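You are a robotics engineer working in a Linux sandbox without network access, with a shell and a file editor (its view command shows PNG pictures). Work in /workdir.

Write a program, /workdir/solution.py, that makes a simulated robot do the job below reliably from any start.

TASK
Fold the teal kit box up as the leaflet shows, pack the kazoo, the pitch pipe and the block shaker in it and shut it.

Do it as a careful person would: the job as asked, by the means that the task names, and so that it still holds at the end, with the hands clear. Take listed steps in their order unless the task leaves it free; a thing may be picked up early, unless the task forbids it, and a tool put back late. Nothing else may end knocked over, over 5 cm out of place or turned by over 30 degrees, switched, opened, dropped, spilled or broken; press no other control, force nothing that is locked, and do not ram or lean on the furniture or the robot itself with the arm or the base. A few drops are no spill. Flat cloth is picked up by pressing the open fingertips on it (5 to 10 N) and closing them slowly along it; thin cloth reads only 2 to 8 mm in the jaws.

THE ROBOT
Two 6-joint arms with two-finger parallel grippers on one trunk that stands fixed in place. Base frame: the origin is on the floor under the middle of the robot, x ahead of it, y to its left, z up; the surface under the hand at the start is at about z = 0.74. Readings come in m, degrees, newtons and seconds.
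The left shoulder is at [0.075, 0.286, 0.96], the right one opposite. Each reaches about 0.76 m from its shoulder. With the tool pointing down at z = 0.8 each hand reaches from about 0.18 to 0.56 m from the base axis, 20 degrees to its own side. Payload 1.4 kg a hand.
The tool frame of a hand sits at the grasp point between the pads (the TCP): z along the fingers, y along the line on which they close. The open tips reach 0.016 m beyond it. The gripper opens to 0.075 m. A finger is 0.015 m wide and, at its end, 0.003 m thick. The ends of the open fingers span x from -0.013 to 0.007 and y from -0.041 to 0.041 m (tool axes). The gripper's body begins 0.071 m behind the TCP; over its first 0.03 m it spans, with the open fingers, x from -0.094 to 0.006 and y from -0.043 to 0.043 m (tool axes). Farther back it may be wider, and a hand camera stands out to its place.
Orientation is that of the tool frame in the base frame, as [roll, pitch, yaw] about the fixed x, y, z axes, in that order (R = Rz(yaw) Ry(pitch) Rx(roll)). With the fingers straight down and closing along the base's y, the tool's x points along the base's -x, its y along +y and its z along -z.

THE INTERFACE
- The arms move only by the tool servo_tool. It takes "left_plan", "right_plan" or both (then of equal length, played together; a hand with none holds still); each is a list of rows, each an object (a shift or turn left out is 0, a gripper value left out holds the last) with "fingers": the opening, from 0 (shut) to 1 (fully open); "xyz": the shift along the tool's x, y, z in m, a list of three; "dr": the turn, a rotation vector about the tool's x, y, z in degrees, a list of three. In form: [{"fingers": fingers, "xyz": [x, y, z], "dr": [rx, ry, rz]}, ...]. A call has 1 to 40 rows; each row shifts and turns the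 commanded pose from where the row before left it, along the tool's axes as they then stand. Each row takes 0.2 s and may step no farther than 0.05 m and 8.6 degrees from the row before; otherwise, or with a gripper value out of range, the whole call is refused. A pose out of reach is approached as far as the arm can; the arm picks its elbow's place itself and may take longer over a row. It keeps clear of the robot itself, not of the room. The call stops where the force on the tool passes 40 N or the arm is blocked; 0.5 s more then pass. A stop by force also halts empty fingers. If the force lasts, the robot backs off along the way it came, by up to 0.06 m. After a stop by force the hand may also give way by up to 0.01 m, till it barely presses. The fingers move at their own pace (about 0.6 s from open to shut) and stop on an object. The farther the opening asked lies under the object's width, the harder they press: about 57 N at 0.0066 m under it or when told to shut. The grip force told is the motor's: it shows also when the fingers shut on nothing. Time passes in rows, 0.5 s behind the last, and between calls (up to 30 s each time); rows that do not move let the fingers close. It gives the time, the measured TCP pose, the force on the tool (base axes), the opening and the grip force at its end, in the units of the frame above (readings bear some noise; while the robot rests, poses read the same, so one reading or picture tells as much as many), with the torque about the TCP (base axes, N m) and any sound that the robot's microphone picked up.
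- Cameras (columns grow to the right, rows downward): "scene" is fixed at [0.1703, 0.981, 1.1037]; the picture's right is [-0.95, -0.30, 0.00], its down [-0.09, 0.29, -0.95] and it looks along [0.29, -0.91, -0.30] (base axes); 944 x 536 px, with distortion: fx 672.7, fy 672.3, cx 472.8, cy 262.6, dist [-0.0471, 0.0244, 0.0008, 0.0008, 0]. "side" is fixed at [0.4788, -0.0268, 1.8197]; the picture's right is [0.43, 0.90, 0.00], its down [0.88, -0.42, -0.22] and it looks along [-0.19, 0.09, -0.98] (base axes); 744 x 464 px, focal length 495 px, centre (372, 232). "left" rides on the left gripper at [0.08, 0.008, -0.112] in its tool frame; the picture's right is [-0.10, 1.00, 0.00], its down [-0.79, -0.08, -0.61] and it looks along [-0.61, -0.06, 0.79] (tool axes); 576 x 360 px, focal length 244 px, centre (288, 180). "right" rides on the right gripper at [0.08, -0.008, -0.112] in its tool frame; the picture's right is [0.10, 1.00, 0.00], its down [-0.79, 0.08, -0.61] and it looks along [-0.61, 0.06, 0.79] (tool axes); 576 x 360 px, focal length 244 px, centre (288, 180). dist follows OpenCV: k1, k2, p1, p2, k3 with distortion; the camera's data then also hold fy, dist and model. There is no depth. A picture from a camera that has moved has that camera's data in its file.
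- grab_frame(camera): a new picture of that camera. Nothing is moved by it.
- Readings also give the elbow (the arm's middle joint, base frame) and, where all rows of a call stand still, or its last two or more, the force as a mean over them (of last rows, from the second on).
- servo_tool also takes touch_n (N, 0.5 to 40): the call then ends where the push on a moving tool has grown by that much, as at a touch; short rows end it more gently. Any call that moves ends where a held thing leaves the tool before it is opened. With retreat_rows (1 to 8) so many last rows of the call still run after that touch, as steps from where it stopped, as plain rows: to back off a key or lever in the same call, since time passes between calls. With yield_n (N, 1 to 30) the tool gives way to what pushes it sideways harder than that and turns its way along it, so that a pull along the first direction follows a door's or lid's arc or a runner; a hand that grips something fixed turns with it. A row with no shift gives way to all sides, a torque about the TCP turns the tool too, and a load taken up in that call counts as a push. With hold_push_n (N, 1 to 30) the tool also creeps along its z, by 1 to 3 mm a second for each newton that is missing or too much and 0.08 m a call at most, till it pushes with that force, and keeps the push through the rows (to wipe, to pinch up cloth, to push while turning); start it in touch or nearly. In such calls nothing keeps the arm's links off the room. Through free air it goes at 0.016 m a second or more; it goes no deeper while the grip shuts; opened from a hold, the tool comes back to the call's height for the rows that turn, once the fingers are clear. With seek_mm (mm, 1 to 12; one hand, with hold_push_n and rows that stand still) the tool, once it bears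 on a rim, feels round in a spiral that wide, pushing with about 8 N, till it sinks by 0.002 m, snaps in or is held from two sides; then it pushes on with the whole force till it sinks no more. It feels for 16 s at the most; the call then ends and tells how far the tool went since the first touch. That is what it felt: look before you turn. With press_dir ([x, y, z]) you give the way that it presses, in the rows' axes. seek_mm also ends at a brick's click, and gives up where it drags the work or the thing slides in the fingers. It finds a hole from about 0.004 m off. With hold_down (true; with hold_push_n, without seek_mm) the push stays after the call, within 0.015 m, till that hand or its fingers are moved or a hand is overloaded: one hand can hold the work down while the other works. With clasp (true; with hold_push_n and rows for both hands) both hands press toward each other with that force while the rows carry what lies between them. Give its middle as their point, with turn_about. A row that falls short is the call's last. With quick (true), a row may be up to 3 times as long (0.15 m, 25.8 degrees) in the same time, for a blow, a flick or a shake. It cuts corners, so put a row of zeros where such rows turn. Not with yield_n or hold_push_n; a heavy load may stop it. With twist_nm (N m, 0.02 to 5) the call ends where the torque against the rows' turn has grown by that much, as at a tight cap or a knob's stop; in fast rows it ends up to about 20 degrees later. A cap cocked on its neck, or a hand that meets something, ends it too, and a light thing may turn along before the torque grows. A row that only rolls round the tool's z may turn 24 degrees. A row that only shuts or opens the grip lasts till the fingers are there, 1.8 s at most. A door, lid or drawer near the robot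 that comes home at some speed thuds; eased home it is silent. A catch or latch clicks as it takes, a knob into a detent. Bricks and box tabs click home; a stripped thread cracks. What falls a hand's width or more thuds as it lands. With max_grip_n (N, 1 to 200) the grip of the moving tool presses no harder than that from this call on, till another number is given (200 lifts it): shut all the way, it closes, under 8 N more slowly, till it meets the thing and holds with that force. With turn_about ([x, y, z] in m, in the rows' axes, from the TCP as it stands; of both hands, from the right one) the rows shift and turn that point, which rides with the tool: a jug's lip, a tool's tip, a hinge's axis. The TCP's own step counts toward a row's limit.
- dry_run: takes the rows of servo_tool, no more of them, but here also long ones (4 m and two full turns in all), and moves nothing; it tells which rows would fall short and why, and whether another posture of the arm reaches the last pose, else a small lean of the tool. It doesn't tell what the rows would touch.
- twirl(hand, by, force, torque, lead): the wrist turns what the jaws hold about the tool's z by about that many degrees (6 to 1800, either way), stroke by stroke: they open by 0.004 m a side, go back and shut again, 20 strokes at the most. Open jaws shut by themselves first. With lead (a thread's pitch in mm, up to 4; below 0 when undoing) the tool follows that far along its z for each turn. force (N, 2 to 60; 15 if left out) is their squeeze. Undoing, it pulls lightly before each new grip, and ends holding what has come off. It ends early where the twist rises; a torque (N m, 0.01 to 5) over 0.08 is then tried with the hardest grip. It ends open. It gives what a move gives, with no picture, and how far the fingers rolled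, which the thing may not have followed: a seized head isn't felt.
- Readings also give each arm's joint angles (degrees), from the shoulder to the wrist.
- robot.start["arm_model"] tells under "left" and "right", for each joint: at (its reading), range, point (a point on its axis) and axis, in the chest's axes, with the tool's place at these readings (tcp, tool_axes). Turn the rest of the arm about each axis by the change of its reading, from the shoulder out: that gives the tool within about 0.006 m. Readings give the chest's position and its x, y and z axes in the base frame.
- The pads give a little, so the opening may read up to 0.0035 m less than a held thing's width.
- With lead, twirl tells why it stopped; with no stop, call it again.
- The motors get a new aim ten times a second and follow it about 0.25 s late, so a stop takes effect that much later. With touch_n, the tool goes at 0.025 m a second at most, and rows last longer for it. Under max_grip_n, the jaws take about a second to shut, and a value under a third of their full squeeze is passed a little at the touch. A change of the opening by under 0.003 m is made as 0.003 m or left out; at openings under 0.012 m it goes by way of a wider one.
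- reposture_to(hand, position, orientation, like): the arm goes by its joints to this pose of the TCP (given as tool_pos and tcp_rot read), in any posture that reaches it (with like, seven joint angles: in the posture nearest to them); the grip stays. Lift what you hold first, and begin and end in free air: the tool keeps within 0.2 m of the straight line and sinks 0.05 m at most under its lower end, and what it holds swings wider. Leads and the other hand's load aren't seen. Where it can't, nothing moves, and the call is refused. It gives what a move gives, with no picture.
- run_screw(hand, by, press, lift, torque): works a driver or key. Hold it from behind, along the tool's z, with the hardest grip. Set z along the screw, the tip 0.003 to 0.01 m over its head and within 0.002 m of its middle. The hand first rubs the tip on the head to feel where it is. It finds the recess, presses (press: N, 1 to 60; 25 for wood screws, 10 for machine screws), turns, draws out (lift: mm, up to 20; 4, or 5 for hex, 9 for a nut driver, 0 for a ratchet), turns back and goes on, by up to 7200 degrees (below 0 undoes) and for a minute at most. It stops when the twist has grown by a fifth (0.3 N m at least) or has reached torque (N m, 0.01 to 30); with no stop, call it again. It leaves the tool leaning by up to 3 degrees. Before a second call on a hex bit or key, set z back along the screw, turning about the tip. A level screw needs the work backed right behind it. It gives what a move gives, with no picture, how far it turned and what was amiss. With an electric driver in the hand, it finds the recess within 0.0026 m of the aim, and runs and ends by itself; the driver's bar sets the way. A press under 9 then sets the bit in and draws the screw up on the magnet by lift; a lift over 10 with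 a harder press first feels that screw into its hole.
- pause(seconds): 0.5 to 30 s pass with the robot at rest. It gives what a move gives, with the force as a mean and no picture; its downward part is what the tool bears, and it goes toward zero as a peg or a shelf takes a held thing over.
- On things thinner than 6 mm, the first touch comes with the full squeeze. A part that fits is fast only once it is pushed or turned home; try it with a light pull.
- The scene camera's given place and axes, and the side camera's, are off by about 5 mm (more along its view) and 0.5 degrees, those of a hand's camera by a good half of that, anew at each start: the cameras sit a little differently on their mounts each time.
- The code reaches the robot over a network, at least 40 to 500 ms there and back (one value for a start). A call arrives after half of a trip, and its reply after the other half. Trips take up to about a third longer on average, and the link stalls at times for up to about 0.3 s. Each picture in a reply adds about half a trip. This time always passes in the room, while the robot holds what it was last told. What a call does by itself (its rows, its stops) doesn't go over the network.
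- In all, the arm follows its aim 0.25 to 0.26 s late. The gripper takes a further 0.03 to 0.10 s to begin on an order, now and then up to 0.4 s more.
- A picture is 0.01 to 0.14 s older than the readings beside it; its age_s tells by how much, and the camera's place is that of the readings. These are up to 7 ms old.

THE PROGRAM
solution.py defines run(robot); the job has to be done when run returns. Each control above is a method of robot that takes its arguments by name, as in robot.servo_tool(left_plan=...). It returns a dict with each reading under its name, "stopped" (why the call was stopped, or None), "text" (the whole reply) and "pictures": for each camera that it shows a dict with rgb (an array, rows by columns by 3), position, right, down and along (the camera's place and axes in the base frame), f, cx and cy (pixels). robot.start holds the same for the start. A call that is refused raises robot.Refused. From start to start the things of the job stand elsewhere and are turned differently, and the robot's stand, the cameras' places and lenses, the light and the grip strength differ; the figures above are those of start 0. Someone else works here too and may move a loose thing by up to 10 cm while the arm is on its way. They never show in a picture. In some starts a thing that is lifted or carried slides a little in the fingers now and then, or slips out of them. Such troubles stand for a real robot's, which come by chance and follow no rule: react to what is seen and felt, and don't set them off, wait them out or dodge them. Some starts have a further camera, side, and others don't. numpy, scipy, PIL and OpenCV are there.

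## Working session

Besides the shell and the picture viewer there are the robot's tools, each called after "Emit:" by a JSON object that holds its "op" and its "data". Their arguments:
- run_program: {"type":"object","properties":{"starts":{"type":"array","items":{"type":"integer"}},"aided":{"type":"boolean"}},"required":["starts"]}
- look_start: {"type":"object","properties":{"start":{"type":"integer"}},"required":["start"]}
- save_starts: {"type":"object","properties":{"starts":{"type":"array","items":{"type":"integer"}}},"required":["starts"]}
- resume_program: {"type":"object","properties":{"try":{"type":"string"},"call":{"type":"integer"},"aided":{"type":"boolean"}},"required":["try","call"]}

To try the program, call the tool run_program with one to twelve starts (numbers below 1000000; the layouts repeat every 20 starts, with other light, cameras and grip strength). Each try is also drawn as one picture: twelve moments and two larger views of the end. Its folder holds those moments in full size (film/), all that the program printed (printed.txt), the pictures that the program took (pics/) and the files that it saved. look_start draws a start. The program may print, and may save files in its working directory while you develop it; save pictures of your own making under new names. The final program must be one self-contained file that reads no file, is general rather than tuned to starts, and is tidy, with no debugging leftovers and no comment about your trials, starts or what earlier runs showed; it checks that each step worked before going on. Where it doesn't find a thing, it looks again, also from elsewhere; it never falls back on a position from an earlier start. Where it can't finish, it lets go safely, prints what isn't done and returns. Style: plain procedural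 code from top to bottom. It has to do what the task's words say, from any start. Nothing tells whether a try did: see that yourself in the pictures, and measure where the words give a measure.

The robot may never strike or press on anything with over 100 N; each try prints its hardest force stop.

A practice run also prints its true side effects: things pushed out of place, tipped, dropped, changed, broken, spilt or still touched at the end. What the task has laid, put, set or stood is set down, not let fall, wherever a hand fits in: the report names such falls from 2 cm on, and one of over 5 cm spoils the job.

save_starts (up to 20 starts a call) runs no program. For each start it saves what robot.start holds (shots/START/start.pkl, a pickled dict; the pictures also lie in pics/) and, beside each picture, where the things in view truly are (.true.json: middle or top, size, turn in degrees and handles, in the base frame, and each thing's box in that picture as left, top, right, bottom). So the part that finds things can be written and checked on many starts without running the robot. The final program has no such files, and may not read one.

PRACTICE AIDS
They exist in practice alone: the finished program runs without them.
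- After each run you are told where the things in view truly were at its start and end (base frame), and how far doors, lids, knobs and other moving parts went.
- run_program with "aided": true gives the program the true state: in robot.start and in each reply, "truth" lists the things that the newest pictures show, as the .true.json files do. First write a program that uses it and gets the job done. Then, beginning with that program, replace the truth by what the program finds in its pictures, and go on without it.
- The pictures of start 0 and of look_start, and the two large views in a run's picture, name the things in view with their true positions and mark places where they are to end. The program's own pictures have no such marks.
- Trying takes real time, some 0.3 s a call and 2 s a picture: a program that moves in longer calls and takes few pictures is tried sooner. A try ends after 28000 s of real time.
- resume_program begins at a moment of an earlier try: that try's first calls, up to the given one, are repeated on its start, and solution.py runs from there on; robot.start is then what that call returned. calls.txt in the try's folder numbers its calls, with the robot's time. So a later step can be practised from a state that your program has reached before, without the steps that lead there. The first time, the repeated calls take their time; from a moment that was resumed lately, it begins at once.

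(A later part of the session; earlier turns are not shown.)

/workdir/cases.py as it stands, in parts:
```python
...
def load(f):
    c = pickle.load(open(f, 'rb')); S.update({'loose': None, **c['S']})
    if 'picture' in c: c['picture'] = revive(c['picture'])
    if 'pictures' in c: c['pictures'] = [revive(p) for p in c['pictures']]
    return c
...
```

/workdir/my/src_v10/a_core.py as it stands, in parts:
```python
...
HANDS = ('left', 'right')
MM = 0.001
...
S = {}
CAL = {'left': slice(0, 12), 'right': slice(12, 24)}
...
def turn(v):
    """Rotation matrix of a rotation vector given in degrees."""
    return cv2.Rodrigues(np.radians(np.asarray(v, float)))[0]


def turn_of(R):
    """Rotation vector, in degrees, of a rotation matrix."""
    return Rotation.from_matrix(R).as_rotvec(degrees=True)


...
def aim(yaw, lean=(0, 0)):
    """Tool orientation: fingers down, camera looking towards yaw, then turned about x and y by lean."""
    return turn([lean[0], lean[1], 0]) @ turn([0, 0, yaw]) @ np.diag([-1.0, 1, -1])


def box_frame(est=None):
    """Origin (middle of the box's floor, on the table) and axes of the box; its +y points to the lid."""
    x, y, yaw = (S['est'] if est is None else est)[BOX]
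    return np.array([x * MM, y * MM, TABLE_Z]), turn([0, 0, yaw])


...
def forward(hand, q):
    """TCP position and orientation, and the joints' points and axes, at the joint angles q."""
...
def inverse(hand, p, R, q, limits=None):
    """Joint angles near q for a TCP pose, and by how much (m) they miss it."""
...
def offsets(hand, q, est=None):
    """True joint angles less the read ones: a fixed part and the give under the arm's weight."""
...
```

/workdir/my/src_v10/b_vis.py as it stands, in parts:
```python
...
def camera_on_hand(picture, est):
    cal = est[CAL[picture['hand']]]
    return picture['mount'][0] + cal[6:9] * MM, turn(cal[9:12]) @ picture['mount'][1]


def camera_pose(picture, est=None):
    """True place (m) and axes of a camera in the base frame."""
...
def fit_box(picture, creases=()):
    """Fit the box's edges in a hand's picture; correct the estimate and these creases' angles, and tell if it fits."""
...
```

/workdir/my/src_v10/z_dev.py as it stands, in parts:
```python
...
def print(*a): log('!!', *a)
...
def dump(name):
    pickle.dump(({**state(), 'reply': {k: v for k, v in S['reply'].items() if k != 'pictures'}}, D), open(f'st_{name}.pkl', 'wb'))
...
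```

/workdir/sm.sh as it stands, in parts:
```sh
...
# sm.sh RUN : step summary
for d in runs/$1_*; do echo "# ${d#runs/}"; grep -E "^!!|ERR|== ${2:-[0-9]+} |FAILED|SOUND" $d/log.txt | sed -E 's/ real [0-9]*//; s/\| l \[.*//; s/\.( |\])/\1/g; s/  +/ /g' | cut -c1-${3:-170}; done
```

```bash
cd /workdir && grep -E " fit | spot |== " runs/098_start14/log.txt | sed -E 's/ real [0-9]*//; s/\.( |\])/\1/g; s/  +/ /g' | cut -c1-130 | head -75
```

```text
 7 fit l ok 192/201 d[-3 1 8] box [398 240 6] err [-2 -3 2]
 9 fit l ok 174/184 d[ 1 -3 1] box [394 243 5] err [-6 0 1]
 11 fit l ok 225/256 d[-1 -1 -0] box [394 244 6] err [-6 1 2]
 15 fit r ok 249/274 d[ 4 -33 5] box [388 246 2] err [-12 3 -2]
 17 fit r ok 191/223 d[-2 -1 1] box [390 245 3] err [-10 2 -1]
 19 fit r ok 253/298 d[-9 1 1] box [398 242 3] err [-2 -1 -1]
 23 spot pitch n2 [444.5 -33.5 0 ] true [467 -30 152 9 0]
 23 spot kazoo n2 [ 448 -214.5 6 ] true [ 466 -213 8 13 0]
 23 spot block n2 [ 308 -149 177] true [ 332 -147 178 15 0]
[23 52s] == 0 get_bearings | | box [400 243 4]
 25 spot pitch n1 [436 -28.5 0 ] true [467 -30 152 9 0]
[41 91s] == 1 make_room | | box [400 243 4]
 43 fit l ok 187/218 d[ 7 2 -1] box [392 242 4] err [-8 -1 -0]
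 55 fit l ok 169/197 d[-1 1 -1] box [374 114 6] err [-10 -4 -0]
 67 fit l ok 188/206 d[ 2 1 -1] box [365 101 1] err [-10 -3 -1]
 72 fit l ok 117/135 d[ 0 -1 -1] fS-1/0(n46) box [365 101 1] err [-10 -4 -1]
 80 fit l ok 126/143 d[ 6 -1 -1] fS17/17(n58) box [361 100 2] err [-9 -3 -1]
 89 fit l ok 130/142 d[ 4 -2 -1] fS28/27(n60) box [359 100 3] err [-8 -3 -1]
 101 fit l ok 123/138 d[ 0 1 -0] fS75/75(n55) box [359 99 3] err [-8 -4 -1]
 106 fit l ok 163/181 d[-1 1 -1] box [360 99 3] err [-7 -4 -1]
 112 fit l ok 121/126 d[2 5 0] nS-1/0(n61) box [358 96 3] err [-9 -7 -1]
 124 fit l ok 118/121 d[-8 -4 0] nS22/21(n60) box [364 98 2] err [-9 -6 -0]
 135 fit l ok 122/124 d[-1 -0 0] nS46/46(n62) box [364 98 2] err [-9 -6 -0]
 150 fit l ok 115/120 d[0 0 0] nS80/80(n56) box [364 98 2] err [-9 -6 -0]
[153 428s] == 2 raise_sides | nS80 fS75 | box [372 104 2]
 155 fit l ok 174/189 d[-1 -3 -0] box [364 101 2] err [-8 -3 -0]
 178 fit r BAD 44/183 d[-1 -0 1] nFE-4/-1(n0) fFE51/86(n1) box [364 101 2] err [-8 -3 -0]
 178 fit r ok 117/235 d[19 -3 -0] nFE-12/-1(n11) fFE91/86(n26) box [342 107 1] err [-30 3 -1]
 191 fit r ok 140/241 d[ 4 -0 -2] nFE91/88(n28) fFE89/86(n27) box [337 105 1] err [-36 -0 -1]
[194 570s] == 3 fold_front_ears | nS77 nFE88 FW-1 WT1 fS71 fFE86 | box [373 105 2]
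 197 fit r ok 159/228 d[-4 5 -1] box [340 99 1] err [-33 -6 -1]
 220 fit l ok 80/175 d[-9 -2 -0] nBE33/25(n14) fBE82/78(n44) box [347 99 1] err [-20 -1 -4]
 233 fit l ok 77/186 d[ 1 2 -0] nBE103/89(n7) fBE81/78(n44) box [349 98 2] err [-18 -2 -3]
 243 fit l ok 111/185 d[-1 2 -0] nS79/79(n33) fS74/75(n30) box [353 96 4] err [-14 -4 -1]
[243 716s] == 4 fold_back_ears | nS79 nFE88 nBE89 WT1 fBE78 fS75 fFE86 | box [367 100 5]
 246 fit l ok 173/233 d[-1 3 -1] box [355 95 5] err [-12 -5 -0]
 262 fit l ok 175/244 d[ 1 -3 -1] box [363 103 0] err [-13 -5 -2]
 264 fit l ok 110/165 d[-0 2 -0] IW2/0(n45) box [363 102 1] err [-13 -6 -1]
 274 fit l ok 95/156 d[-1 -2 -0] IW17/18(n42) box [363 104 1] err [-12 -6 0]
 276 fit l ok 165/232 d[-2 -1 -0] box [364 104 1] err [-11 -6 -0]
 278 fit l ok 102/159 d[2 2 0] IW17/18(n41) box [362 103 1] err [-13 -7 -0]
 293 fit l ok 184/266 d[ -2 -16 -0] box [363 119 1] err [-12 -6 -1]
 307 fit l ok 148/243 d[ 1 -1 -1] box [364 102 0] err [-13 -6 -1]
 309 fit l ok 102/163 d[-1 2 -0] IW21/23(n40) box [364 102 1] err [-13 -6 -0]
 320 fit l ok 72/159 d[ -6 -24 -1] IW49/40(n33) box [380 118 -4] err [-14 -8 -0]
 332 fit l ok 116/178 d[ -1 -14 -0] IW71/69(n47) box [392 123 -9] err [-11 -4 -0]
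[332 957s] == 5 crease_inner_wall | nS76 nFE88 nBE88 WT1 fBE78 fS75 fFE86 IW69 | box [403 127 -9]
 334 fit l ok 167/233 d[-1 1 -0] box [392 122 -9] err [-11 -5 -0]
 347 fit l ok 170/239 d[-4 -3 -0] box [363 45 -2] err [-13 -6 -1]
 351 fit r ok 112/161 d[18 -1 1] IW74/68(n8) box [351 47 -2] err [-25 -4 -1]
[364 1054s] == 6 raise_front_wall | nS76 nFE88 FW52 nBE88 WT1 fBE78 fS89 fFE87 IW32 | box [364 52 -2]
 418 fit r ok 121/148 d[25 -5 0] FW52/52(n38) IW90/72(n6) box [331 52 -4] err [-30 0 -2]
 445 fit r ok 119/153 d[23 -1 0] FW51/52(n37) IW97/72(n2) box [310 54 -4] err [-32 2 -1]
 471 fit r ok 121/156 d[25 -1 0] FW49/52(n40) IW90/72(n26) box [288 55 -4] err [-31 3 -1]
```

```bash
cd /workdir && cat cases.py fits.py; cat ed.py; cat build.sh
```

```text
import pickle, glob, numpy as np
exec(''.join(open(f).read() for f in sorted(glob.glob('/workdir/src/[a-y]*.py'))))
from PIL import Image
np.set_printoptions(precision=2, suppress=True, linewidth=200)
def revive(p):
    p = dict(p); p['rgb'] = cv2.imdecode(p.pop('png'), 1); hand = p['hand']
    q = prepared(p); q['hand'] = hand
    if hand: q['usable'] = beside_gripper(q, q['gap']); q['teal'] = q['teal'] * q['usable']
    return q
def load(f):
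    c = pickle.load(open(f, 'rb')); S.update({'loose': None, **c['S']})
    if 'picture' in c: c['picture'] = revive(c['picture'])
    if 'pictures' in c: c['pictures'] = [revive(p) for p in c['pictures']]
    return c
def overlay(c, p, R, ang, s=1.0, col=(255, 0, 0)):
    im = cv2.resize(c['rgb'], None, fx=s, fy=s, interpolation=cv2.INTER_CUBIC)
    for n, (A, t) in panel_frames(ang).items():
        o = np.array(PANELS[n][3]) @ A[:, :2].T + t + np.sign((p - t) @ A[:, 2]) * CARD / 2 * A[:, 2]
        cv2.polylines(im, [np.clip(((project(c, p, R, o) + .5) * s - .5) * 8, -1e5, 1e5).astype(np.int32)], True, col, 1, cv2.LINE_AA, 3)
    return im
def sheet(ims, cols=3, out='/workdir/my/m.png'):
    ims = list(ims) + [ims[0] * 0] * (-len(ims) % cols)
    Image.fromarray(np.vstack([np.hstack(ims[i:i + cols]) for i in range(0, len(ims), cols)])).save(out)
exec(open('/workdir/cases.py').read())
import sys
from multiprocessing import Pool
cv2.setNumThreads(1)
def one(f):
    c=load(f); S['fit']=None; ok=fit_box(c['picture'],c['creases']); t=S['fit'] or [0]*6
    return f.split('runs/')[1].replace('/c/fit','').replace('start','').rsplit('_',1)[0],int(c['ok']),int(ok),int(t[3]),int(t[5]),(S['est'][BOX]-c['box']).round().astype(int).tolist()
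if __name__=='__main__':
    fs=[f for p in sys.argv[1:] for f in sorted(glob.glob(f'/workdir/runs/{p}'))]
    for r in Pool(2).map(one,fs):
        if not (r[1] and r[2] and r[3]>0.55*r[4]): print(*r)
A, B, C, F, P, M, Z = ['/workdir/src/' + x for x in ('a_core.py', 'b_vis.py', 'c_find.py', 'd_fold.py', 'e_pack.py', 'f_main.py', 'z_dev.py')]
def sub(f, a, b, n=1):
    s = open(f).read(); assert s.count(a) >= 1, (f, a); assert n == 0 or s.count(a) == 1, (f, a, s.count(a)); open(f, 'w').write(s.replace(a, b))
def put(f, name, text):
    """replace a top-level def"""
    import re
    s = open(f).read(); m = re.search(r'^def ' + name + r'\(.*?(?=^\S|\Z)', s[:], re.S | re.M)
    i = s.index('def ' + name + '(') if s.startswith('def ' + name + '(') else s.index('\ndef ' + name + '(') + 1
    m = re.search(r'\n\n\n(?=\S)', s[i:]); j = i + m.start() + 3 if m else len(s)
    open(f, 'w').write(s[:i] + (text.strip('\n') + ('\n\n\n' if m else '\n') if text.strip() else '') + s[j:])
#!/bin/sh
# usage: build.sh < experiment ; dev build
cd /workdir; cat src/[a-y]_*.py src/z_dev.py - > solution.py; python3 -c "import solution"
```

```bash
cd /workdir && cat > cal3.py <<'EOF'
exec(open('/workdir/cases.py').read())
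import sys
from multiprocessing import Pool
cv2.setNumThreads(1)
def one(f):
    c=load(f); S['fit']=None
    if not c['ok'] or not np.isfinite(c['box']).all(): return None
    est=S['est'].copy()
    ok=fit_box(c['picture'],c['creases']); t=S['fit']
    if not ok: return None
    o,B=box_frame(np.r_[np.zeros(24),c['box']]); p=c['picture']
    return dict(f=f,hand=p['hand'],q=p['q'],mount=p['mount'],p=o+B@t[0]*MM,R=B@t[1],good=t[3],n=t[5],est=est,after=S['est'].copy(),arm=S['arm'])
if __name__=='__main__':
    fs=[f for p in sys.argv[2:] for f in sorted(glob.glob(f'/workdir/runs/{p}'))]
    r=[x for x in Pool(3).map(one,fs) if x]
    pickle.dump(r,open(sys.argv[1],'wb')); print(len(r))
EOF
nproc; time python3 cal3.py my/cal098.pkl '098_*/c/fit_*'
```

```text
2
638
real	1m53.779s
user	3m40.211s
sys	0m1.399s
```

```bash
cd /workdir && cat > cal4.py <<'EOF'
exec(open('/workdir/cases.py').read())
from scipy.optimize import least_squares
import sys
R_=pickle.load(open('my/cal098.pkl','rb'))
spread=np.array([2,2.5,2.5,3,3,3.5,3,3,3,.3,.3,.3])
def res(cal,rs,hand):
    est=np.zeros(27); est[CAL[hand]]=cal; out=[]
    for r in rs:
        p,R=camera_pose(dict(hand=hand,q=r['q'],mount=r['mount']),est)
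        out.append(np.r_[(p-r['p'])/MM,turn_of(R@r['R'].T)])
    return np.array(out)
if __name__=='__main__':
  for st in sorted({r['f'].split('/')[3] for r in R_}):
    for hand in HANDS:
        rs=[r for r in R_ if st+'/' in r['f'] and r['hand']==hand]; S['arm']=rs[0]['arm']
        sol=least_squares(lambda c:np.r_[(res(c,rs,hand)/[1.5,1.5,1.5,.4,.4,.4]).ravel(),c/spread],np.zeros(12),loss='soft_l1').x
        e=res(sol,rs,hand)
        print(st[4:],hand[0],len(rs),sol[:9].round(1),'rms',np.sqrt((e**2).mean(0)).round(1)); print('      online',rs[-1]['after'][CAL[hand]][:9].round(1))
        if '14' in st and hand=='right':
            for r,x,x0 in zip(rs,e,res(np.zeros(12),rs,hand)): print('   ',r['f'].split('fit_')[1],r['good'],x.round(1),'nominal',x0.round(0),r['after'][CAL[hand]][:6].round(1))
EOF
python3 cal4.py
```

```text
start1 l 48 [-0.1 -0.8  1.2 -2.3 -1.2 -1.2 -0.6  1.5 -7.4] rms [1.2 1.8 0.5 0.1 0.1 0.5]
      online [-0.4 -0.3 -1.  -0.6 -1.2 -1.8 -0.5  0.  -1.5]
start1 r 22 [ 1.  -0.8 -0.1 -1.5  2.5 -0.3  0.9 -0.4  0.8] rms [1.6 1.6 0.5 0.1 0.1 0.4]
      online [ 0.6 -0.1 -1.3 -0.7  2.3 -0.7 -1.6 -1.6  2. ]
start11 l 51 [-0.8  0.2 -0.7  0.7  0.2  5.8  2.4 -0.8 -2.1] rms [2.2 2.9 0.4 0.2 0.1 0.3]
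      online [-1.3 -0.  -0.8  0.9  0.2  6.6  2.4 -1.2 -0.8]
start11 r 14 [ 0.7 -1.3  1.3 -2.8  2.4  3.4  2.1  2.4 -1.4] rms [1.  1.5 0.7 0.1 0.2 0.3]
      online [ 0.7 -0.2 -0.9 -1.3  2.   2.2  0.5 -0.5  0.7]
start13 l 26 [-0.5 -1.3  2.2 -2.9 -0.6  1.3  3.1 -1.8 -4.6] rms [1.5 1.9 0.7 0.1 0.1 0.4]
      online [ 0.6 -0.5 -0.5 -1.1 -0.5  1.2  1.7 -1.4  1.3]
start13 r 9 [ 0.3  0.2 -1.8  1.6  2.4 -1.1  4.6 -1.  -2.9] rms [1.6 1.4 0.4 0.1 0.1 0.3]
      online [-0.4 -0.  -1.3  1.4  2.4 -0.8  5.2 -2.  -3.4]
start14 l 32 [-0.7  0.3 -2.1  2.2  0.3 -3.7 -7.4 -3.8  4.6] rms [1.1 3.5 1.  0.1 0.1 0.8]
      online [ 1.  -1.   0.3  1.2  0.4 -2.9 -7.5 -3.2  3.5]
start14 r 10 [-2.9  4.5 -7.2 12.1 -2.  -4.2 -6.3 -5.3  3.2] rms [8.2 6.6 4.9 0.2 0.3 0.2]
      online [-1.4 -0.5  1.4  8.2 -1.7 -1.9 -4.1 -3.2  1.1]
    015_5.pkl 249 [11.5 -1.3 -3.  -0.4  0.1  0.1] nominal [-8. 31. -5.  7. -6. -2.] [-0.8 -0.5  1.8  7.4 -0.6  0.2]
    017_6.pkl 188 [11.2 -0.1 -6.7 -0.1 -0.6  0.1] nominal [-6. 23. -3.  7. -6. -2.] [-0.7 -0.8  1.9  8.  -0.9 -0.6]
    019_7.pkl 253 [ 17.   -9.3 -10.4   0.4  -0.4  -0.1] nominal [ 2. 25. -7.  6. -7. -2.] [-0.9 -0.9  2.   8.  -1.4 -1.5]
    178_26.pkl 117 [-2.  10.2 -0.9 -0.1 -0.2  0.1] nominal [-20.  24.  -4.   5.  -7.  -1.] [-1.  -0.9  2.   8.1 -1.6 -1.8]
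    191_27.pkl 140 [-6.8 11.7  1.5 -0.2 -0.2  0.1] nominal [-26.  24.  -3.   5.  -7.  -1.] [-1.1 -1.4  3.   7.6 -1.7 -2. ]
    197_28.pkl 159 [-0.9 -1.2  0.   0.1 -0.3 -0.2] nominal [-19.  23.  -7.   4.  -8.  -2.] [-1.1 -1.7  3.6  7.3 -1.7 -2.1]
    351_45.pkl 112 [ 0.8 -2.8  1.1  0.2  0.1 -0.1] nominal [-14.  20. -10.   2.  -8.  -2.] [-1.4 -0.8  1.8  8.  -1.6 -1.8]
    418_46.pkl 121 [-4.6  1.9  3.4  0.1 -0.  -0.4] nominal [-19.  24. -10.   2.  -8.  -2.] [-1.4 -0.6  1.6  8.1 -1.6 -1.8]
    445_47.pkl 119 [-4.3  4.2  4.7  0.1 -0.1  0.2] nominal [-20.  25.  -9.   3.  -8.  -1.] [-1.4 -0.6  1.5  8.2 -1.7 -1.9]
    471_48.pkl 121 [-5.2  8.3  6.4  0.  -0.  -0.2] nominal [-21.  28.  -9.   3.  -8.  -2.] [-1.4 -0.5  1.4  8.2 -1.7 -1.9]
start15 l 55 [-1.   0.6 -2.9  3.6 -0.  -0.1 -5.1  0.4 10.5] rms [2.  5.2 0.9 0.2 0.1 0.5]
      online [-1.5 -0.6  0.1  1.9 -0.1  0.2 -3.2 -0.5  5.5]
start15 r 27 [-0.2  0.1 -0.3 -0.7 -0.4 -1.4  3.3 -0.3 -9. ] rms [1.2 1.4 0.8 0.1 0.1 0.3]
      online [ 0.8  0.5 -2.2  1.  -0.4 -1.1  2.2 -0.7 -2.9]
start17 l 53 [-1.   0.5 -2.   2.3 -0.2 -0.3 -2.8 -0.6  7.1] rms [1.1 3.8 0.8 0.1 0.1 0.4]
      online [-1.8 -0.6  0.   1.4 -0.3  0.4 -1.8 -0.8  5.6]
start17 r 16 [ 0.1 -1.   1.3 -3.2 -0.7 -1.7  5.6  1.6 -4.8] rms [1.1 2.2 0.5 0.1 0.1 0.6]
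      online [ 0.9 -0.1 -1.3 -1.2 -1.  -2.4  3.7  0.5  1.1]
start18 l 51 [ 0.4  0.2 -1.6  1.6  1.8 -3.4 -2.1  1.6  0.9] rms [1.1 3.5 0.6 0.1 0.1 0.4]
      online [-0.8 -0.7 -0.1  1.1  1.9 -3.3  0.   0.4  0.6]
start18 r 16 [ 0.3 -1.5  1.4 -2.6  0.6  0.4  5.  -1.1 -3.6] rms [2.  2.1 0.9 0.1 0.1 0.7]
      online [ 1.3  0.  -1.2 -1.4  0.3 -0.1  2.2 -2.5 -2.4]
start19 l 47 [ 0.3 -3.   5.  -6.5 -1.1  2.8 -0.7  0.8 -7.2] rms [2.7 2.3 1.6 0.1 0.1 0.3]
      online [ 0.2 -0.7 -0.5 -3.4 -1.2  2.2 -1.  -1.8  1. ]
start19 r 16 [ 1.1 -1.1  1.1 -3.1  1.7 -3.5 -1.6  0.6  1.6] rms [1.2 1.  0.7 0.2 0.1 0.2]
      online [-0.7  0.  -1.2 -1.6  1.3 -4.8 -3.7 -0.1  3.7]
start4 l 58 [-0.8 -0.5 -0.2  0.2 -1.   1.3 -1.6  2.3  0.6] rms [1.6 2.7 0.6 0.2 0.2 0.4]
      online [-0.7 -0.4 -0.5  0.4 -1.1  1.4 -1.3  1.6  1.4]
start4 r 16 [-0.9 -0.4 -0.2  0.5  0.2  4.4  0.7 -0.3 -1.1] rms [1.4 1.5 0.3 0.1 0.1 0.4]
      online [-0.9 -0.3 -0.5  0.8  0.1  4.  -0.2 -1.  -0.6]
start9 l 54 [ 0.4  0.1 -1.5  1.5  2.1 -0.6  0.2 -1.2  7.6] rms [1.6 2.9 0.7 0.1 0.1 0.3]
      online [-0.8 -0.6 -0.1  0.9  2.  -0.6  1.8 -1.4  6.3]
start9 r 17 [-0.4 -1.9  1.8 -2.5 -1.1  0.4  2.6 -1.1 -1.2] rms [1.2 1.1 1.  0.1 0.1 0.3]
      online [ 0.6 -0.2 -1.4 -0.9 -1.1  0.2  2.  -3.1  0.7]
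```

```bash
cd /workdir && cat > cal5.py <<'EOF'
exec(open('/workdir/cases.py').read())
from scipy.optimize import least_squares
import sys
R_=pickle.load(open('my/cal098.pkl','rb'))
def pose(c,r,hand):
    q=r['q']; est=np.zeros(27); est[CAL[hand]]=c[:12]
    sag=offsets(hand,q,np.zeros(27))
    qq=q+c[:6]+sag*(1+c[17:23])+c[23:29]*(q-S['arm'][hand]['at'])/57.3
    p,R=forward(hand,qq)[:2]
    b=S['arm'][hand]['point'][0]; Q=turn([c[15],c[16],0]); p=b+Q@(p-b)+c[12:15]*MM; R=Q@R
    s,A=camera_on_hand(dict(hand=hand,mount=r['mount']),est)
    return p+R@s,R@A
def res(c,rs,hand):
    out=[]
    for r in rs:
        p,R=pose(c,r,hand); out.append(np.r_[(p-r['p'])/MM,turn_of(R@r['R'].T)])
    return np.array(out)
base=[2,2.5,2.5,3,3,3.5,3,3,3,.3,.3,.3]
e_=1e-3
models={'j':base+[e_]*17,'j+t':base+[15]*3+[e_]*14,'j+tilt':base+[e_]*3+[2,2]+[e_]*12,'j+sag':base+[e_]*5+[1]*6+[e_]*6,'j+gain':base+[e_]*11+[3]*6}
if __name__=='__main__':
  for st in sorted({r['f'].split('/')[3] for r in R_}):
    if st[9:] not in sys.argv[1:]: continue
    for hand in HANDS:
        rs=[r for r in R_ if st+'/' in r['f'] and r['hand']==hand]; S['arm']=rs[0]['arm']
        rs=rs[::max(1,len(rs)//18)]
        for m,sp in models.items():
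            sp=np.array(sp); act=sp>0.01
            def full(x): c=np.zeros(29); c[act]=x; return c
            sol=full(least_squares(lambda x:np.r_[(res(full(x),rs,hand)/[1.5,1.5,1.5,.4,.4,.4]).ravel(),x/sp[act]],np.zeros(act.sum()),loss='soft_l1').x)
            e=res(sol,rs,hand)
            print(st[4:],hand[0],f'{m:7s}','rms',np.sqrt((e**2).mean(0)).round(1),sol[:6].round(1),sol[12:][act[12:]].round(1))
EOF
time python3 cal5.py 14 15 17 19
```

```text
start14 l j       rms [1.1 3.5 1.  0.1 0.1 0.8] [-0.7  0.3 -2.1  2.2  0.3 -3.7] []
start14 l j+t     rms [1.1 2.3 0.4 0.1 0.1 0.8] [ 0.1 -1.   1.3  0.1  0.2 -2.9] [10.   0.5  3.5]
start14 l j+tilt  rms [1.1 3.5 0.8 0.2 0.1 0.8] [-0.7  0.1 -2.   2.1  0.4 -3.7] [-0.   0.3]
start14 l j+sag   rms [1.1 3.5 0.7 0.2 0.1 0.8] [-0.7  1.3 -1.7  1.6  0.2 -3.7] [ 0.  -1.5 -0.   0.1 -0.   0. ]
start14 l j+gain  rms [1.2 2.7 0.5 0.2 0.1 0.8] [-0.6  1.2 -1.9  1.4  0.2 -3.8] [-0.9 -0.9 -0.3 -0.5  0.4 -0.5]
start14 r j       rms [8.2 6.6 4.9 0.2 0.3 0.2] [-2.9  4.5 -7.2 12.1 -2.  -4.2] []
start14 r j+t     rms [4.4 1.3 1.1 0.5 0.2 0.2] [ 4.2 -0.  -0.6  8.5 -0.7  2.9] [ 49.7 -28.2  -4.2]
start14 r j+tilt  rms [6.9 5.4 3.6 0.4 0.4 0.2] [-2.2  4.2 -7.6 11.9  1.3 -4.1] [1.9 2.5]
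start14 r j+sag   rms [7.9 6.5 3.1 0.3 0.5 0.2] [-2.8  6.6 -7.3 11.8 -1.8 -4.1] [ 0.  -3.4 -0.   0.7  0.   0. ]
start14 r j+gain  rms [3.8 7.6 1.4 0.3 0.3 0.4] [-4.8  6.3 -7.8 12.7 -1.9 -3.3] [ 2.1 -4.4 -2.1  1.9 -0.  -0.5]
start15 l j       rms [2.3 5.4 1.1 0.2 0.2 0.4] [-1.1  0.6 -2.3  3.1 -0.  -0.2] []
start15 l j+t     rms [2.4 2.6 0.7 0.2 0.2 0.4] [-0.4 -1.3  3.2 -0.4 -0.   0.5] [16.4 -3.9  2.8]
start15 l j+tilt  rms [2.3 5.3 1.1 0.2 0.2 0.4] [-1.1  0.3 -2.4  3.2 -0.2 -0.3] [0.2 0.1]
start15 l j+sag   rms [2.5 5.3 0.9 0.2 0.2 0.4] [-1.   1.4 -2.   2.4 -0.1 -0.2] [ 0.  -1.3  0.1  0.1  0.   0. ]
start15 l j+gain  rms [1.9 2.2 0.9 0.2 0.3 0.8] [-1.8  1.7 -2.2  2.2 -0.1 -0.3] [-3.1 -1.  -0.1  0.1 -0.2 -0.2]
start15 r j       rms [1.2 1.4 0.8 0.1 0.1 0.3] [-0.2  0.1 -0.3 -0.7 -0.4 -1.4] []
start15 r j+t     rms [1.1 1.5 0.6 0.1 0.1 0.3] [-0.5  0.7 -1.5 -0.1 -0.4 -1.8] [-4.4 -2.4  4.6]
start15 r j+tilt  rms [1.1 1.5 0.7 0.1 0.1 0.3] [-0.4  0.7 -0.4 -0.3 -0.8 -1.6] [ 0.2 -0.9]
start15 r j+sag   rms [1.2 1.4 0.7 0.1 0.1 0.3] [-0.2 -0.6 -0.3 -0.6 -0.4 -1.5] [-0.   1.   0.1  0.2 -0.   0. ]
start15 r j+gain  rms [1.1 1.4 0.7 0.1 0.1 0.3] [-0.6 -0.6 -0.8 -0.1 -0.3 -1.8] [ 0.6  0.7  0.2 -0.5  1.  -0.4]
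start17 l j       rms [1.1 3.6 0.9 0.1 0.1 0.4] [-1.   0.6 -1.7  1.8 -0.2 -0.3] []
start17 l j+t     rms [0.9 2.3 0.6 0.1 0.1 0.4] [-0.2 -1.1  1.7  0.2 -0.2  0.5] [11.6  0.6 -1.4]
start17 l j+tilt  rms [1.1 3.6 1.  0.2 0.1 0.4] [-1.   0.5 -1.7  1.9 -0.3 -0.3] [0.2 0. ]
start17 l j+sag   rms [1.1 3.5 0.7 0.1 0.1 0.4] [-1.   1.4 -1.4  1.4 -0.2 -0.3] [ 0.  -1.3 -0.1  0.   0.   0. ]
start17 l j+gain  rms [1.1 2.3 0.8 0.1 0.1 0.6] [-1.2  1.1 -1.3  1.1 -0.2 -0.4] [-1.3 -1.1 -0.3  0.1 -0.3 -0.2]
start17 r j       rms [1.1 2.2 0.5 0.1 0.1 0.6] [ 0.1 -1.   1.3 -3.2 -0.7 -1.7] []
start17 r j+t     rms [1.1 2.  0.3 0.1 0.1 0.6] [-0.4 -0.1 -0.6 -2.  -0.8 -2.3] [-6.6 -0.1 -1. ]
start17 r j+tilt  rms [1.1 2.3 0.4 0.1 0.1 0.6] [ 0.  -0.4  1.2 -3.  -1.  -1.8] [ 0.2 -0.7]
start17 r j+sag   rms [1.1 2.2 0.4 0.1 0.1 0.6] [ 0.1 -1.2  1.2 -3.1 -0.7 -1.7] [ 0.   0.3  0.3  0.  -0.   0. ]
start17 r j+gain  rms [1.1 2.2 0.4 0.1 0.1 0.6] [ 0.  -1.2  1.5 -3.1 -0.7 -1.7] [ 0.3  0.2 -0.2  0.3  0.1  0.2]
start19 l j       rms [2.5 1.9 1.8 0.1 0.1 0.3] [ 0.2 -3.2  4.4 -5.8 -1.1  2.7] []
start19 l j+t     rms [1.3 1.7 0.7 0.1 0.1 0.3] [ 0.5 -1.5  1.8 -4.9 -1.1  3. ] [-8.   6.3  3. ]
start19 l j+tilt  rms [2.5 1.8 1.4 0.2 0.1 0.3] [ 0.1 -2.5  4.4 -5.8 -1.4  2.6] [ 0.  -0.7]
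start19 l j+sag   rms [2.5 1.8 1.2 0.1 0.2 0.3] [ 0.2 -4.3  4.1 -5.4 -1.1  2.7] [ 0.   2.1  0.2 -0.   0.   0. ]
start19 l j+gain  rms [2.1 1.6 1.  0.1 0.2 0.3] [ 0.4 -3.7  4.2 -5.4 -1.1  2.7] [ 0.7  0.8 -0.6 -1.1 -0.8 -0.1]
start19 r j       rms [1.2 1.  0.7 0.2 0.1 0.2] [ 1.1 -1.1  1.1 -3.1  1.7 -3.5] []
start19 r j+t     rms [1.  0.8 0.4 0.1 0.1 0.2] [-0.  -0.4 -0.  -2.5  1.5 -4.6] [-7.8  4.5 -1. ]
start19 r j+tilt  rms [1.  0.9 0.5 0.1 0.1 0.2] [ 0.9 -0.2  1.  -2.9  0.8 -3.6] [-0.  -1.4]
start19 r j+sag   rms [1.2 1.  0.5 0.2 0.1 0.2] [ 1.1 -1.7  1.  -3.1  1.7 -3.5] [-0.   0.8  0.3 -0.  -0.   0. ]
start19 r j+gain  rms [1.2 1.  0.5 0.1 0.1 0.2] [ 0.9 -1.4  1.  -2.9  1.8 -3.6] [ 0.5  0.5  0.   0.2  0.3 -0.2]
real	0m50.264s
user	0m47.634s
sys	0m0.094s
```

```bash
cd /workdir && cat > cal6.py <<'EOF'
exec(open('/workdir/cal5.py').read().split("if __name__")[0])
b2=[4,4,4,5,5,5,3,3,3,.3,.3,.3]; b3=[4,4,4,5,5,5,25,25,25,.3,.3,.3]
models={'j+t':b2+[40]*3+[e_]*14,'j+t+tilt':b2+[40]*3+[3,3]+[e_]*12,'j+tool':b3+[e_]*17,'j+t+tool':b3+[40]*3+[e_]*14}
for st in sorted({r['f'].split('/')[3] for r in R_}):
    for hand in HANDS:
        if st[9:]+hand[0] not in sys.argv[1:]: continue
        rs=[r for r in R_ if st+'/' in r['f'] and r['hand']==hand]; S['arm']=rs[0]['arm']
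        rs=rs[::max(1,len(rs)//24)]
        for m,sp in models.items():
            sp=np.array(sp); act=sp>0.01
            def full(x): c=np.zeros(29); c[act]=x; return c
            sol=full(least_squares(lambda x:np.r_[(res(full(x),rs,hand)/[1.5,1.5,1.,.3,.3,.4]).ravel(),x/sp[act]],np.zeros(act.sum())).x)
            e=res(sol,rs,hand)
            print(st[4:],hand[0],f'{m:8s}','rms',np.sqrt((e**2).mean(0)).round(1),sol[:9].round(1),sol[12:][act[12:]].round(1))
EOF
time python3 cal6.py 14r 14l 15l 19l 1l 9l 13l 11r
```

```text
start1 l j+t      rms [1.  1.7 0.4 0.2 0.1 0.4] [-0.1 -0.4  0.4 -1.9 -1.2 -1.2  0.   0.9 -0.1] [-1.5  1.2  6.6]
start1 l j+t+tilt rms [1.  1.7 0.3 0.1 0.1 0.4] [-0.1 -0.2  0.4 -1.8 -1.4 -1.2 -0.1  0.9 -0.2] [-0.8  1.3  5.5  0.  -0.4]
start1 l j+tool   rms [1.2 1.7 0.5 0.2 0.1 0.4] [-0.1 -0.7  1.1 -2.3 -1.2 -1.2  0.1  1.4 -7.8] []
start1 l j+t+tool rms [1.  1.7 0.4 0.2 0.1 0.4] [-0.1 -0.4  0.4 -1.9 -1.2 -1.2 -0.   1.  -0.3] [-1.5  1.2  6.4]
start11 r j+t      rms [0.9 1.2 0.4 0.1 0.1 0.3] [-0.7 -0.1 -0.7 -1.7  2.2  2.1  1.5  2.9 -0.2] [-10.7   4.2   0.4]
start11 r j+t+tilt rms [0.8 1.1 0.5 0.1 0.1 0.3] [-0.6 -0.  -0.5 -1.5  1.7  2.2  1.1  2.6 -0.3] [-9.   3.9 -1.3 -0.1 -0.6]
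start11 r j+tool   rms [1.1 1.5 0.6 0.1 0.2 0.3] [ 0.9 -1.   1.5 -3.4  2.4  3.5  2.2  2.1 -4.2] []
start11 r j+t+tool rms [0.9 1.2 0.4 0.1 0.1 0.3] [-0.7 -0.1 -0.7 -1.7  2.2  2.   1.5  3.2 -0.2] [-10.7   4.3   0.4]
start13 l j+t      rms [1.  1.9 0.4 0.1 0.1 0.4] [-0.1 -0.7  1.3 -2.7 -0.6  1.8  2.9 -1.6  1.8] [-1.5  3.7  6.5]
start13 l j+t+tilt rms [1.  1.8 0.2 0.1 0.1 0.4] [-0.1 -0.9  1.4 -2.6 -1.1  1.8  2.7 -1.5  1.6] [-0.5  4.5  5.7  0.4 -0.3]
start13 l j+tool   rms [1.4 1.9 0.6 0.1 0.1 0.4] [-0.4 -1.1  2.6 -3.7 -0.6  1.4  3.  -1.3 -8.2] []
start13 l j+t+tool rms [1.  1.8 0.4 0.1 0.1 0.4] [-0.2 -0.7  1.1 -2.5 -0.6  1.7  3.1 -1.9 14.6] [-1.7  3.8 18.6]
start14 l j+t      rms [1.2 2.  0.4 0.1 0.1 0.8] [ 0.1 -1.   1.9 -0.4  0.2 -2.9 -7.3 -2.4  6.9] [10.2 -0.4 10.2]
start14 l j+t+tilt rms [1.2 2.  0.4 0.1 0.1 0.8] [ 0.1 -0.9  1.9 -0.3  0.1 -2.8 -7.4 -2.4  6.9] [10.6 -0.2  9.5  0.  -0.2]
start14 l j+tool   rms [1.4 3.4 0.8 0.1 0.1 0.8] [-0.7 -0.  -2.3  2.8  0.2 -3.7 -7.7 -4.2  7.9] []
start14 l j+t+tool rms [1.2 1.6 0.4 0.1 0.1 0.8] [ 0.1 -1.   1.6 -0.1  0.2 -2.9 -7.  -2.9 35.3] [10.5  0.4 37.4]
start14 r j+t      rms [4.  1.6 1.  0.5 0.2 0.2] [ 4.4 -0.1 -1.5  9.5 -0.5  2.9  1.7 -7.9  3.1] [ 49.5 -28.8  -5.6]
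start14 r j+t+tilt rms [3.9 1.5 0.9 0.4 0.2 0.2] [ 4.6  1.6 -1.2  9.4 -0.3  3.1  1.9 -8.1  2.8] [ 52.6 -28.1  -6.3   1.4  -1.2]
start14 r j+tool   rms [8.2 6.8 2.5 0.3 0.3 0.2] [-3.3  2.5 -9.5 16.5 -1.9 -4.5 -3.8 -5.8 26.8] []
start14 r j+t+tool rms [3.8 1.6 0.9 0.5 0.2 0.2] [ 4.2  0.2 -2.5 10.2 -0.6  2.9  2.2 -8.6 20.6] [ 47.8 -33.6   8.9]
start15 l j+t      rms [1.8 2.4 0.8 0.2 0.1 0.5] [-0.2 -1.4  3.3 -0.4 -0.   0.6 -2.1  1.1  0.7] [17.  -3.5  3. ]
start15 l j+t+tilt rms [1.8 2.3 0.6 0.2 0.1 0.5] [-0.2 -1.2  3.2 -0.2 -0.5  0.6 -2.4  1.   0.8] [17.8 -3.1  1.7  0.3 -0.6]
start15 l j+tool   rms [2.4 5.1 0.8 0.2 0.1 0.5] [-1.1  0.5 -2.9  3.8  0.  -0.2 -4.3 -1.  11.5] []
start15 l j+t+tool rms [1.8 2.4 0.7 0.2 0.1 0.5] [-0.2 -1.4  3.2 -0.4 -0.   0.7 -2.2  1.1  5.3] [17.  -3.5  7.6]
start19 l j+t      rms [1.4 1.9 0.5 0.1 0.1 0.3] [ 0.2 -1.3  1.4 -4.8 -1.1  2.7 -1.6 -0.8 -1.3] [-10.    5.2   2. ]
start19 l j+t+tilt rms [1.3 1.8 0.4 0.1 0.1 0.3] [ 0.2 -1.1  1.4 -4.7 -1.5  2.7 -1.7 -0.7 -1.2] [-9.4  5.5  1.3  0.2 -0.4]
start19 l j+tool   rms [2.8 2.5 1.2 0.1 0.1 0.3] [  0.3  -2.6   5.5  -7.5  -1.1   2.8  -0.3   1.  -12. ] []
start19 l j+t+tool rms [1.3 1.9 0.6 0.1 0.1 0.3] [ 0.2 -1.3  1.4 -4.8 -1.1  2.7 -1.6 -0.8 -4.6] [-10.    5.2  -1.2]
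start9 l j+t      rms [1.3 1.7 0.5 0.1 0.1 0.3] [ 0.9 -0.9  0.8  0.3  2.1 -0.2  1.6 -0.8 -0.3] [ 7.8 -1.1 -5. ]
start9 l j+t+tilt rms [1.2 1.6 0.3 0.1 0.1 0.3] [ 0.9 -0.8  0.8  0.4  1.8 -0.2  1.5 -0.8 -0.3] [ 8.5 -0.9 -5.9  0.1 -0.4]
start9 l j+tool   rms [1.6 2.8 0.6 0.1 0.1 0.3] [ 0.4  0.1 -2.   2.   2.1 -0.7  1.  -2.   9.8] []
start9 l j+t+tool rms [1.3 1.7 0.5 0.1 0.1 0.3] [ 0.9 -0.9  0.8  0.3  2.1 -0.2  1.7 -0.8 -1.1] [ 7.8 -1.1 -5.8]
real	0m33.330s
user	0m32.523s
sys	0m0.064s
```

```bash
cd /workdir && cat > cal7.py <<'EOF'
exec(open('/workdir/cal5.py').read().split("if __name__")[0])
sp=np.array([3,3,3,5,5,5,3,3,3,.3,.3,.3]+[30]*3+[e_]*14); act=sp>0.01
def full(x): c=np.zeros(29); c[act]=x; return c
out=[]
for st in sorted({r['f'].split('/')[3] for r in R_}):
    for hand in HANDS:
        rs=[r for r in R_ if st+'/' in r['f'] and r['hand']==hand]; S['arm']=rs[0]['arm']
        rs=rs[::max(1,len(rs)//24)]
        sol=full(least_squares(lambda x:np.r_[(res(full(x),rs,hand)/[1.5,2,.7,.2,.2,.4]).ravel(),x/sp[act]],np.zeros(act.sum())).x)
        out.append((st,hand,sol,S['arm']))
        def err(q):
            p,R=forward(hand,q+sol[:6]+offsets(hand,q,np.zeros(27)))[:2]; return (p+sol[12:15]*MM-forward(hand,q)[0])/MM
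        q0=S['arm'][hand]['at']; sg=1 if hand=='left' else -1
        qs=[inverse(hand,np.array(p),aim(0),q0)[0] for p in ([.37,sg*.3,.76],[.37,sg*.15,.76],[.37,0,.76],[.37,sg*.15,.9])]
        print(st[9:],hand[0],sol[:6].round(1),sol[12:15].round(0),'start',err(q0).round(0),*[err(q).round(0) for q in qs])
pickle.dump(out,open('my/cal7.pkl','wb'))
EOF
python3 cal7.py | sed -E 's/\.( |\])/\1/g; s/  +/ /g'
```

```text
1 l [-0.1 -0.4 -0 -1.5 -1.2 -1.2] [-2 2 5] start [-1 -2 3] [ 1 -0 3] [-0 -1 3] [-2 -1 2] [ 0 -1 2]
1 r [ 0.1 -0.6 -0.7 -0.9 2.4 -1.1] [-4 4 -2] start [-1 -4 -0] [ 2 -3 -1] [ 3 -1 -2] [ 3 1 -3] [ 2 -1 -2]
11 l [ 0.5 -0.3 0.7 -0.3 0.2 7.1] [7 7 5] start [ 3 3 -1] [-0 -1 1] [-0 2 1] [-0 4 -2] [ 1 2 -1]
11 r [-0.7 -0.1 -0.8 -1.6 2.2 2.1] [-11 4 -0] start [-4 -4 -1] [-3 -4 -2] [ 1 -1 -3] [ 2 1 -4] [ 0 -1 -3]
13 l [-0.2 -0.6 0.6 -2.1 -0.6 1.7] [-3 4 4] start [ 0 0 -0] [-0 2 1] [-1 1 1] [-1 1 -0] [-0 1 -0]
13 r [ 0.3 -0.1 -0.3 0.5 2.5 -1.2] [3 2 6] start [ 0 -6 4] [-2 -5 5] [ 1 -6 3] [ 2 -7 1] [ 1 -6 3]
14 l [ 0.1 -0.9 1.5 -0.1 0.2 -2.9] [10 -0 7] start [3 6 1] [-2 3 4] [-1 7 4] [2 9 2] [1 6 2]
14 r [ 3.3 0 -3.4 11.6 -0.8 1.8] [ 43 -25 -12] start [21 11 6] [14 -5 5] [ 6 -16 4] [ -0 -27 3] [ 2 -19 7]
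15 l [-0.3 -1.1 2.3 0.2 -0 0.5] [15 -3 1] start [ 6 6 -6] [-4 -2 -2] [-1 5 -2] [ 4 9 -4] [ 2 4 -5]
15 r [-0.2 0.7 -0.9 -0.8 -0.3 -1.5] [-2 -4 8] start [ 3 -4 4] [ 0 -5 3] [-0 -4 2] [-1 -5 -0] [ 1 -4 2]
17 l [-0.3 -0.8 1.2 0.4 -0.2 0.4] [10 0 -2] start [ 3 6 -6] [-2 1 -3] [-1 6 -4] [ 2 8 -5] [ 1 5 -5]
17 r [-0.6 -0.1 -0.9 -1.7 -0.8 -2.5] [-7 -0 -1] start [ 1 -1 -2] [ 2 -3 -2] [ 1 0 -3] [-0 1 -3] [ 1 0 -2]
18 l [ 0.8 -0.9 1.3 -0.2 1.8 -3 ] [ 9 -1 4] start [ 2 6 -1] [-1 2 3] [-0 6 2] [ 1 7 -0] [ 1 5 -0]
18 r [ 0.2 -0 -0.8 -1.9 0.5 0.2] [-7 -4 2] start [ 2 -1 0] [ 3 -5 0] [ 2 -1 -0] [-0 1 -2] [ 2 -1 -0]
19 l [ 0.1 -1 0.8 -4.4 -1.1 2.6] [-12 6 1] start [-5 -8 -2] [ 0 -0 -1] [-2 -5 -1] [-5 -7 -1] [-2 -5 -2]
19 r [-0.1 -0.2 -0.2 -2.4 1.5 -4.7] [-8 4 0] start [ 1 -2 -3] [-0 -4 -3] [ 1 -1 -4] [ 1 1 -5] [ 1 -1 -4]
4 l [-0.1 -0.8 0.6 -0.4 -0.9 1.9] [5 3 1] start [ 1 2 -1] [-0 -0 1] [-1 2 0] [-0 3 -1] [-0 1 -1]
4 r [-0.5 -0.3 -0.9 0.9 0.3 4.7] [ 0 -3 -2] start [-1 -3 0] [ 0 -3 -1] [ 1 -3 -1] [ 2 -4 -2] [ 0 -4 -1]
9 l [ 0.9 -0.8 0.5 0.4 2.1 -0.2] [ 7 -1 -5] start [ 3 5 -9] [-0 1 -5] [ 0 3 -6] [ 1 4 -8] [ 1 3 -7]
9 r [-1.1 -0.5 -0.7 -1.2 -1 -0.3] [-8 2 -3] start [-3 -1 -3] [-1 -2 -3] [-0 1 -3] [ 0 1 -3] [-1 0 -3]
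```

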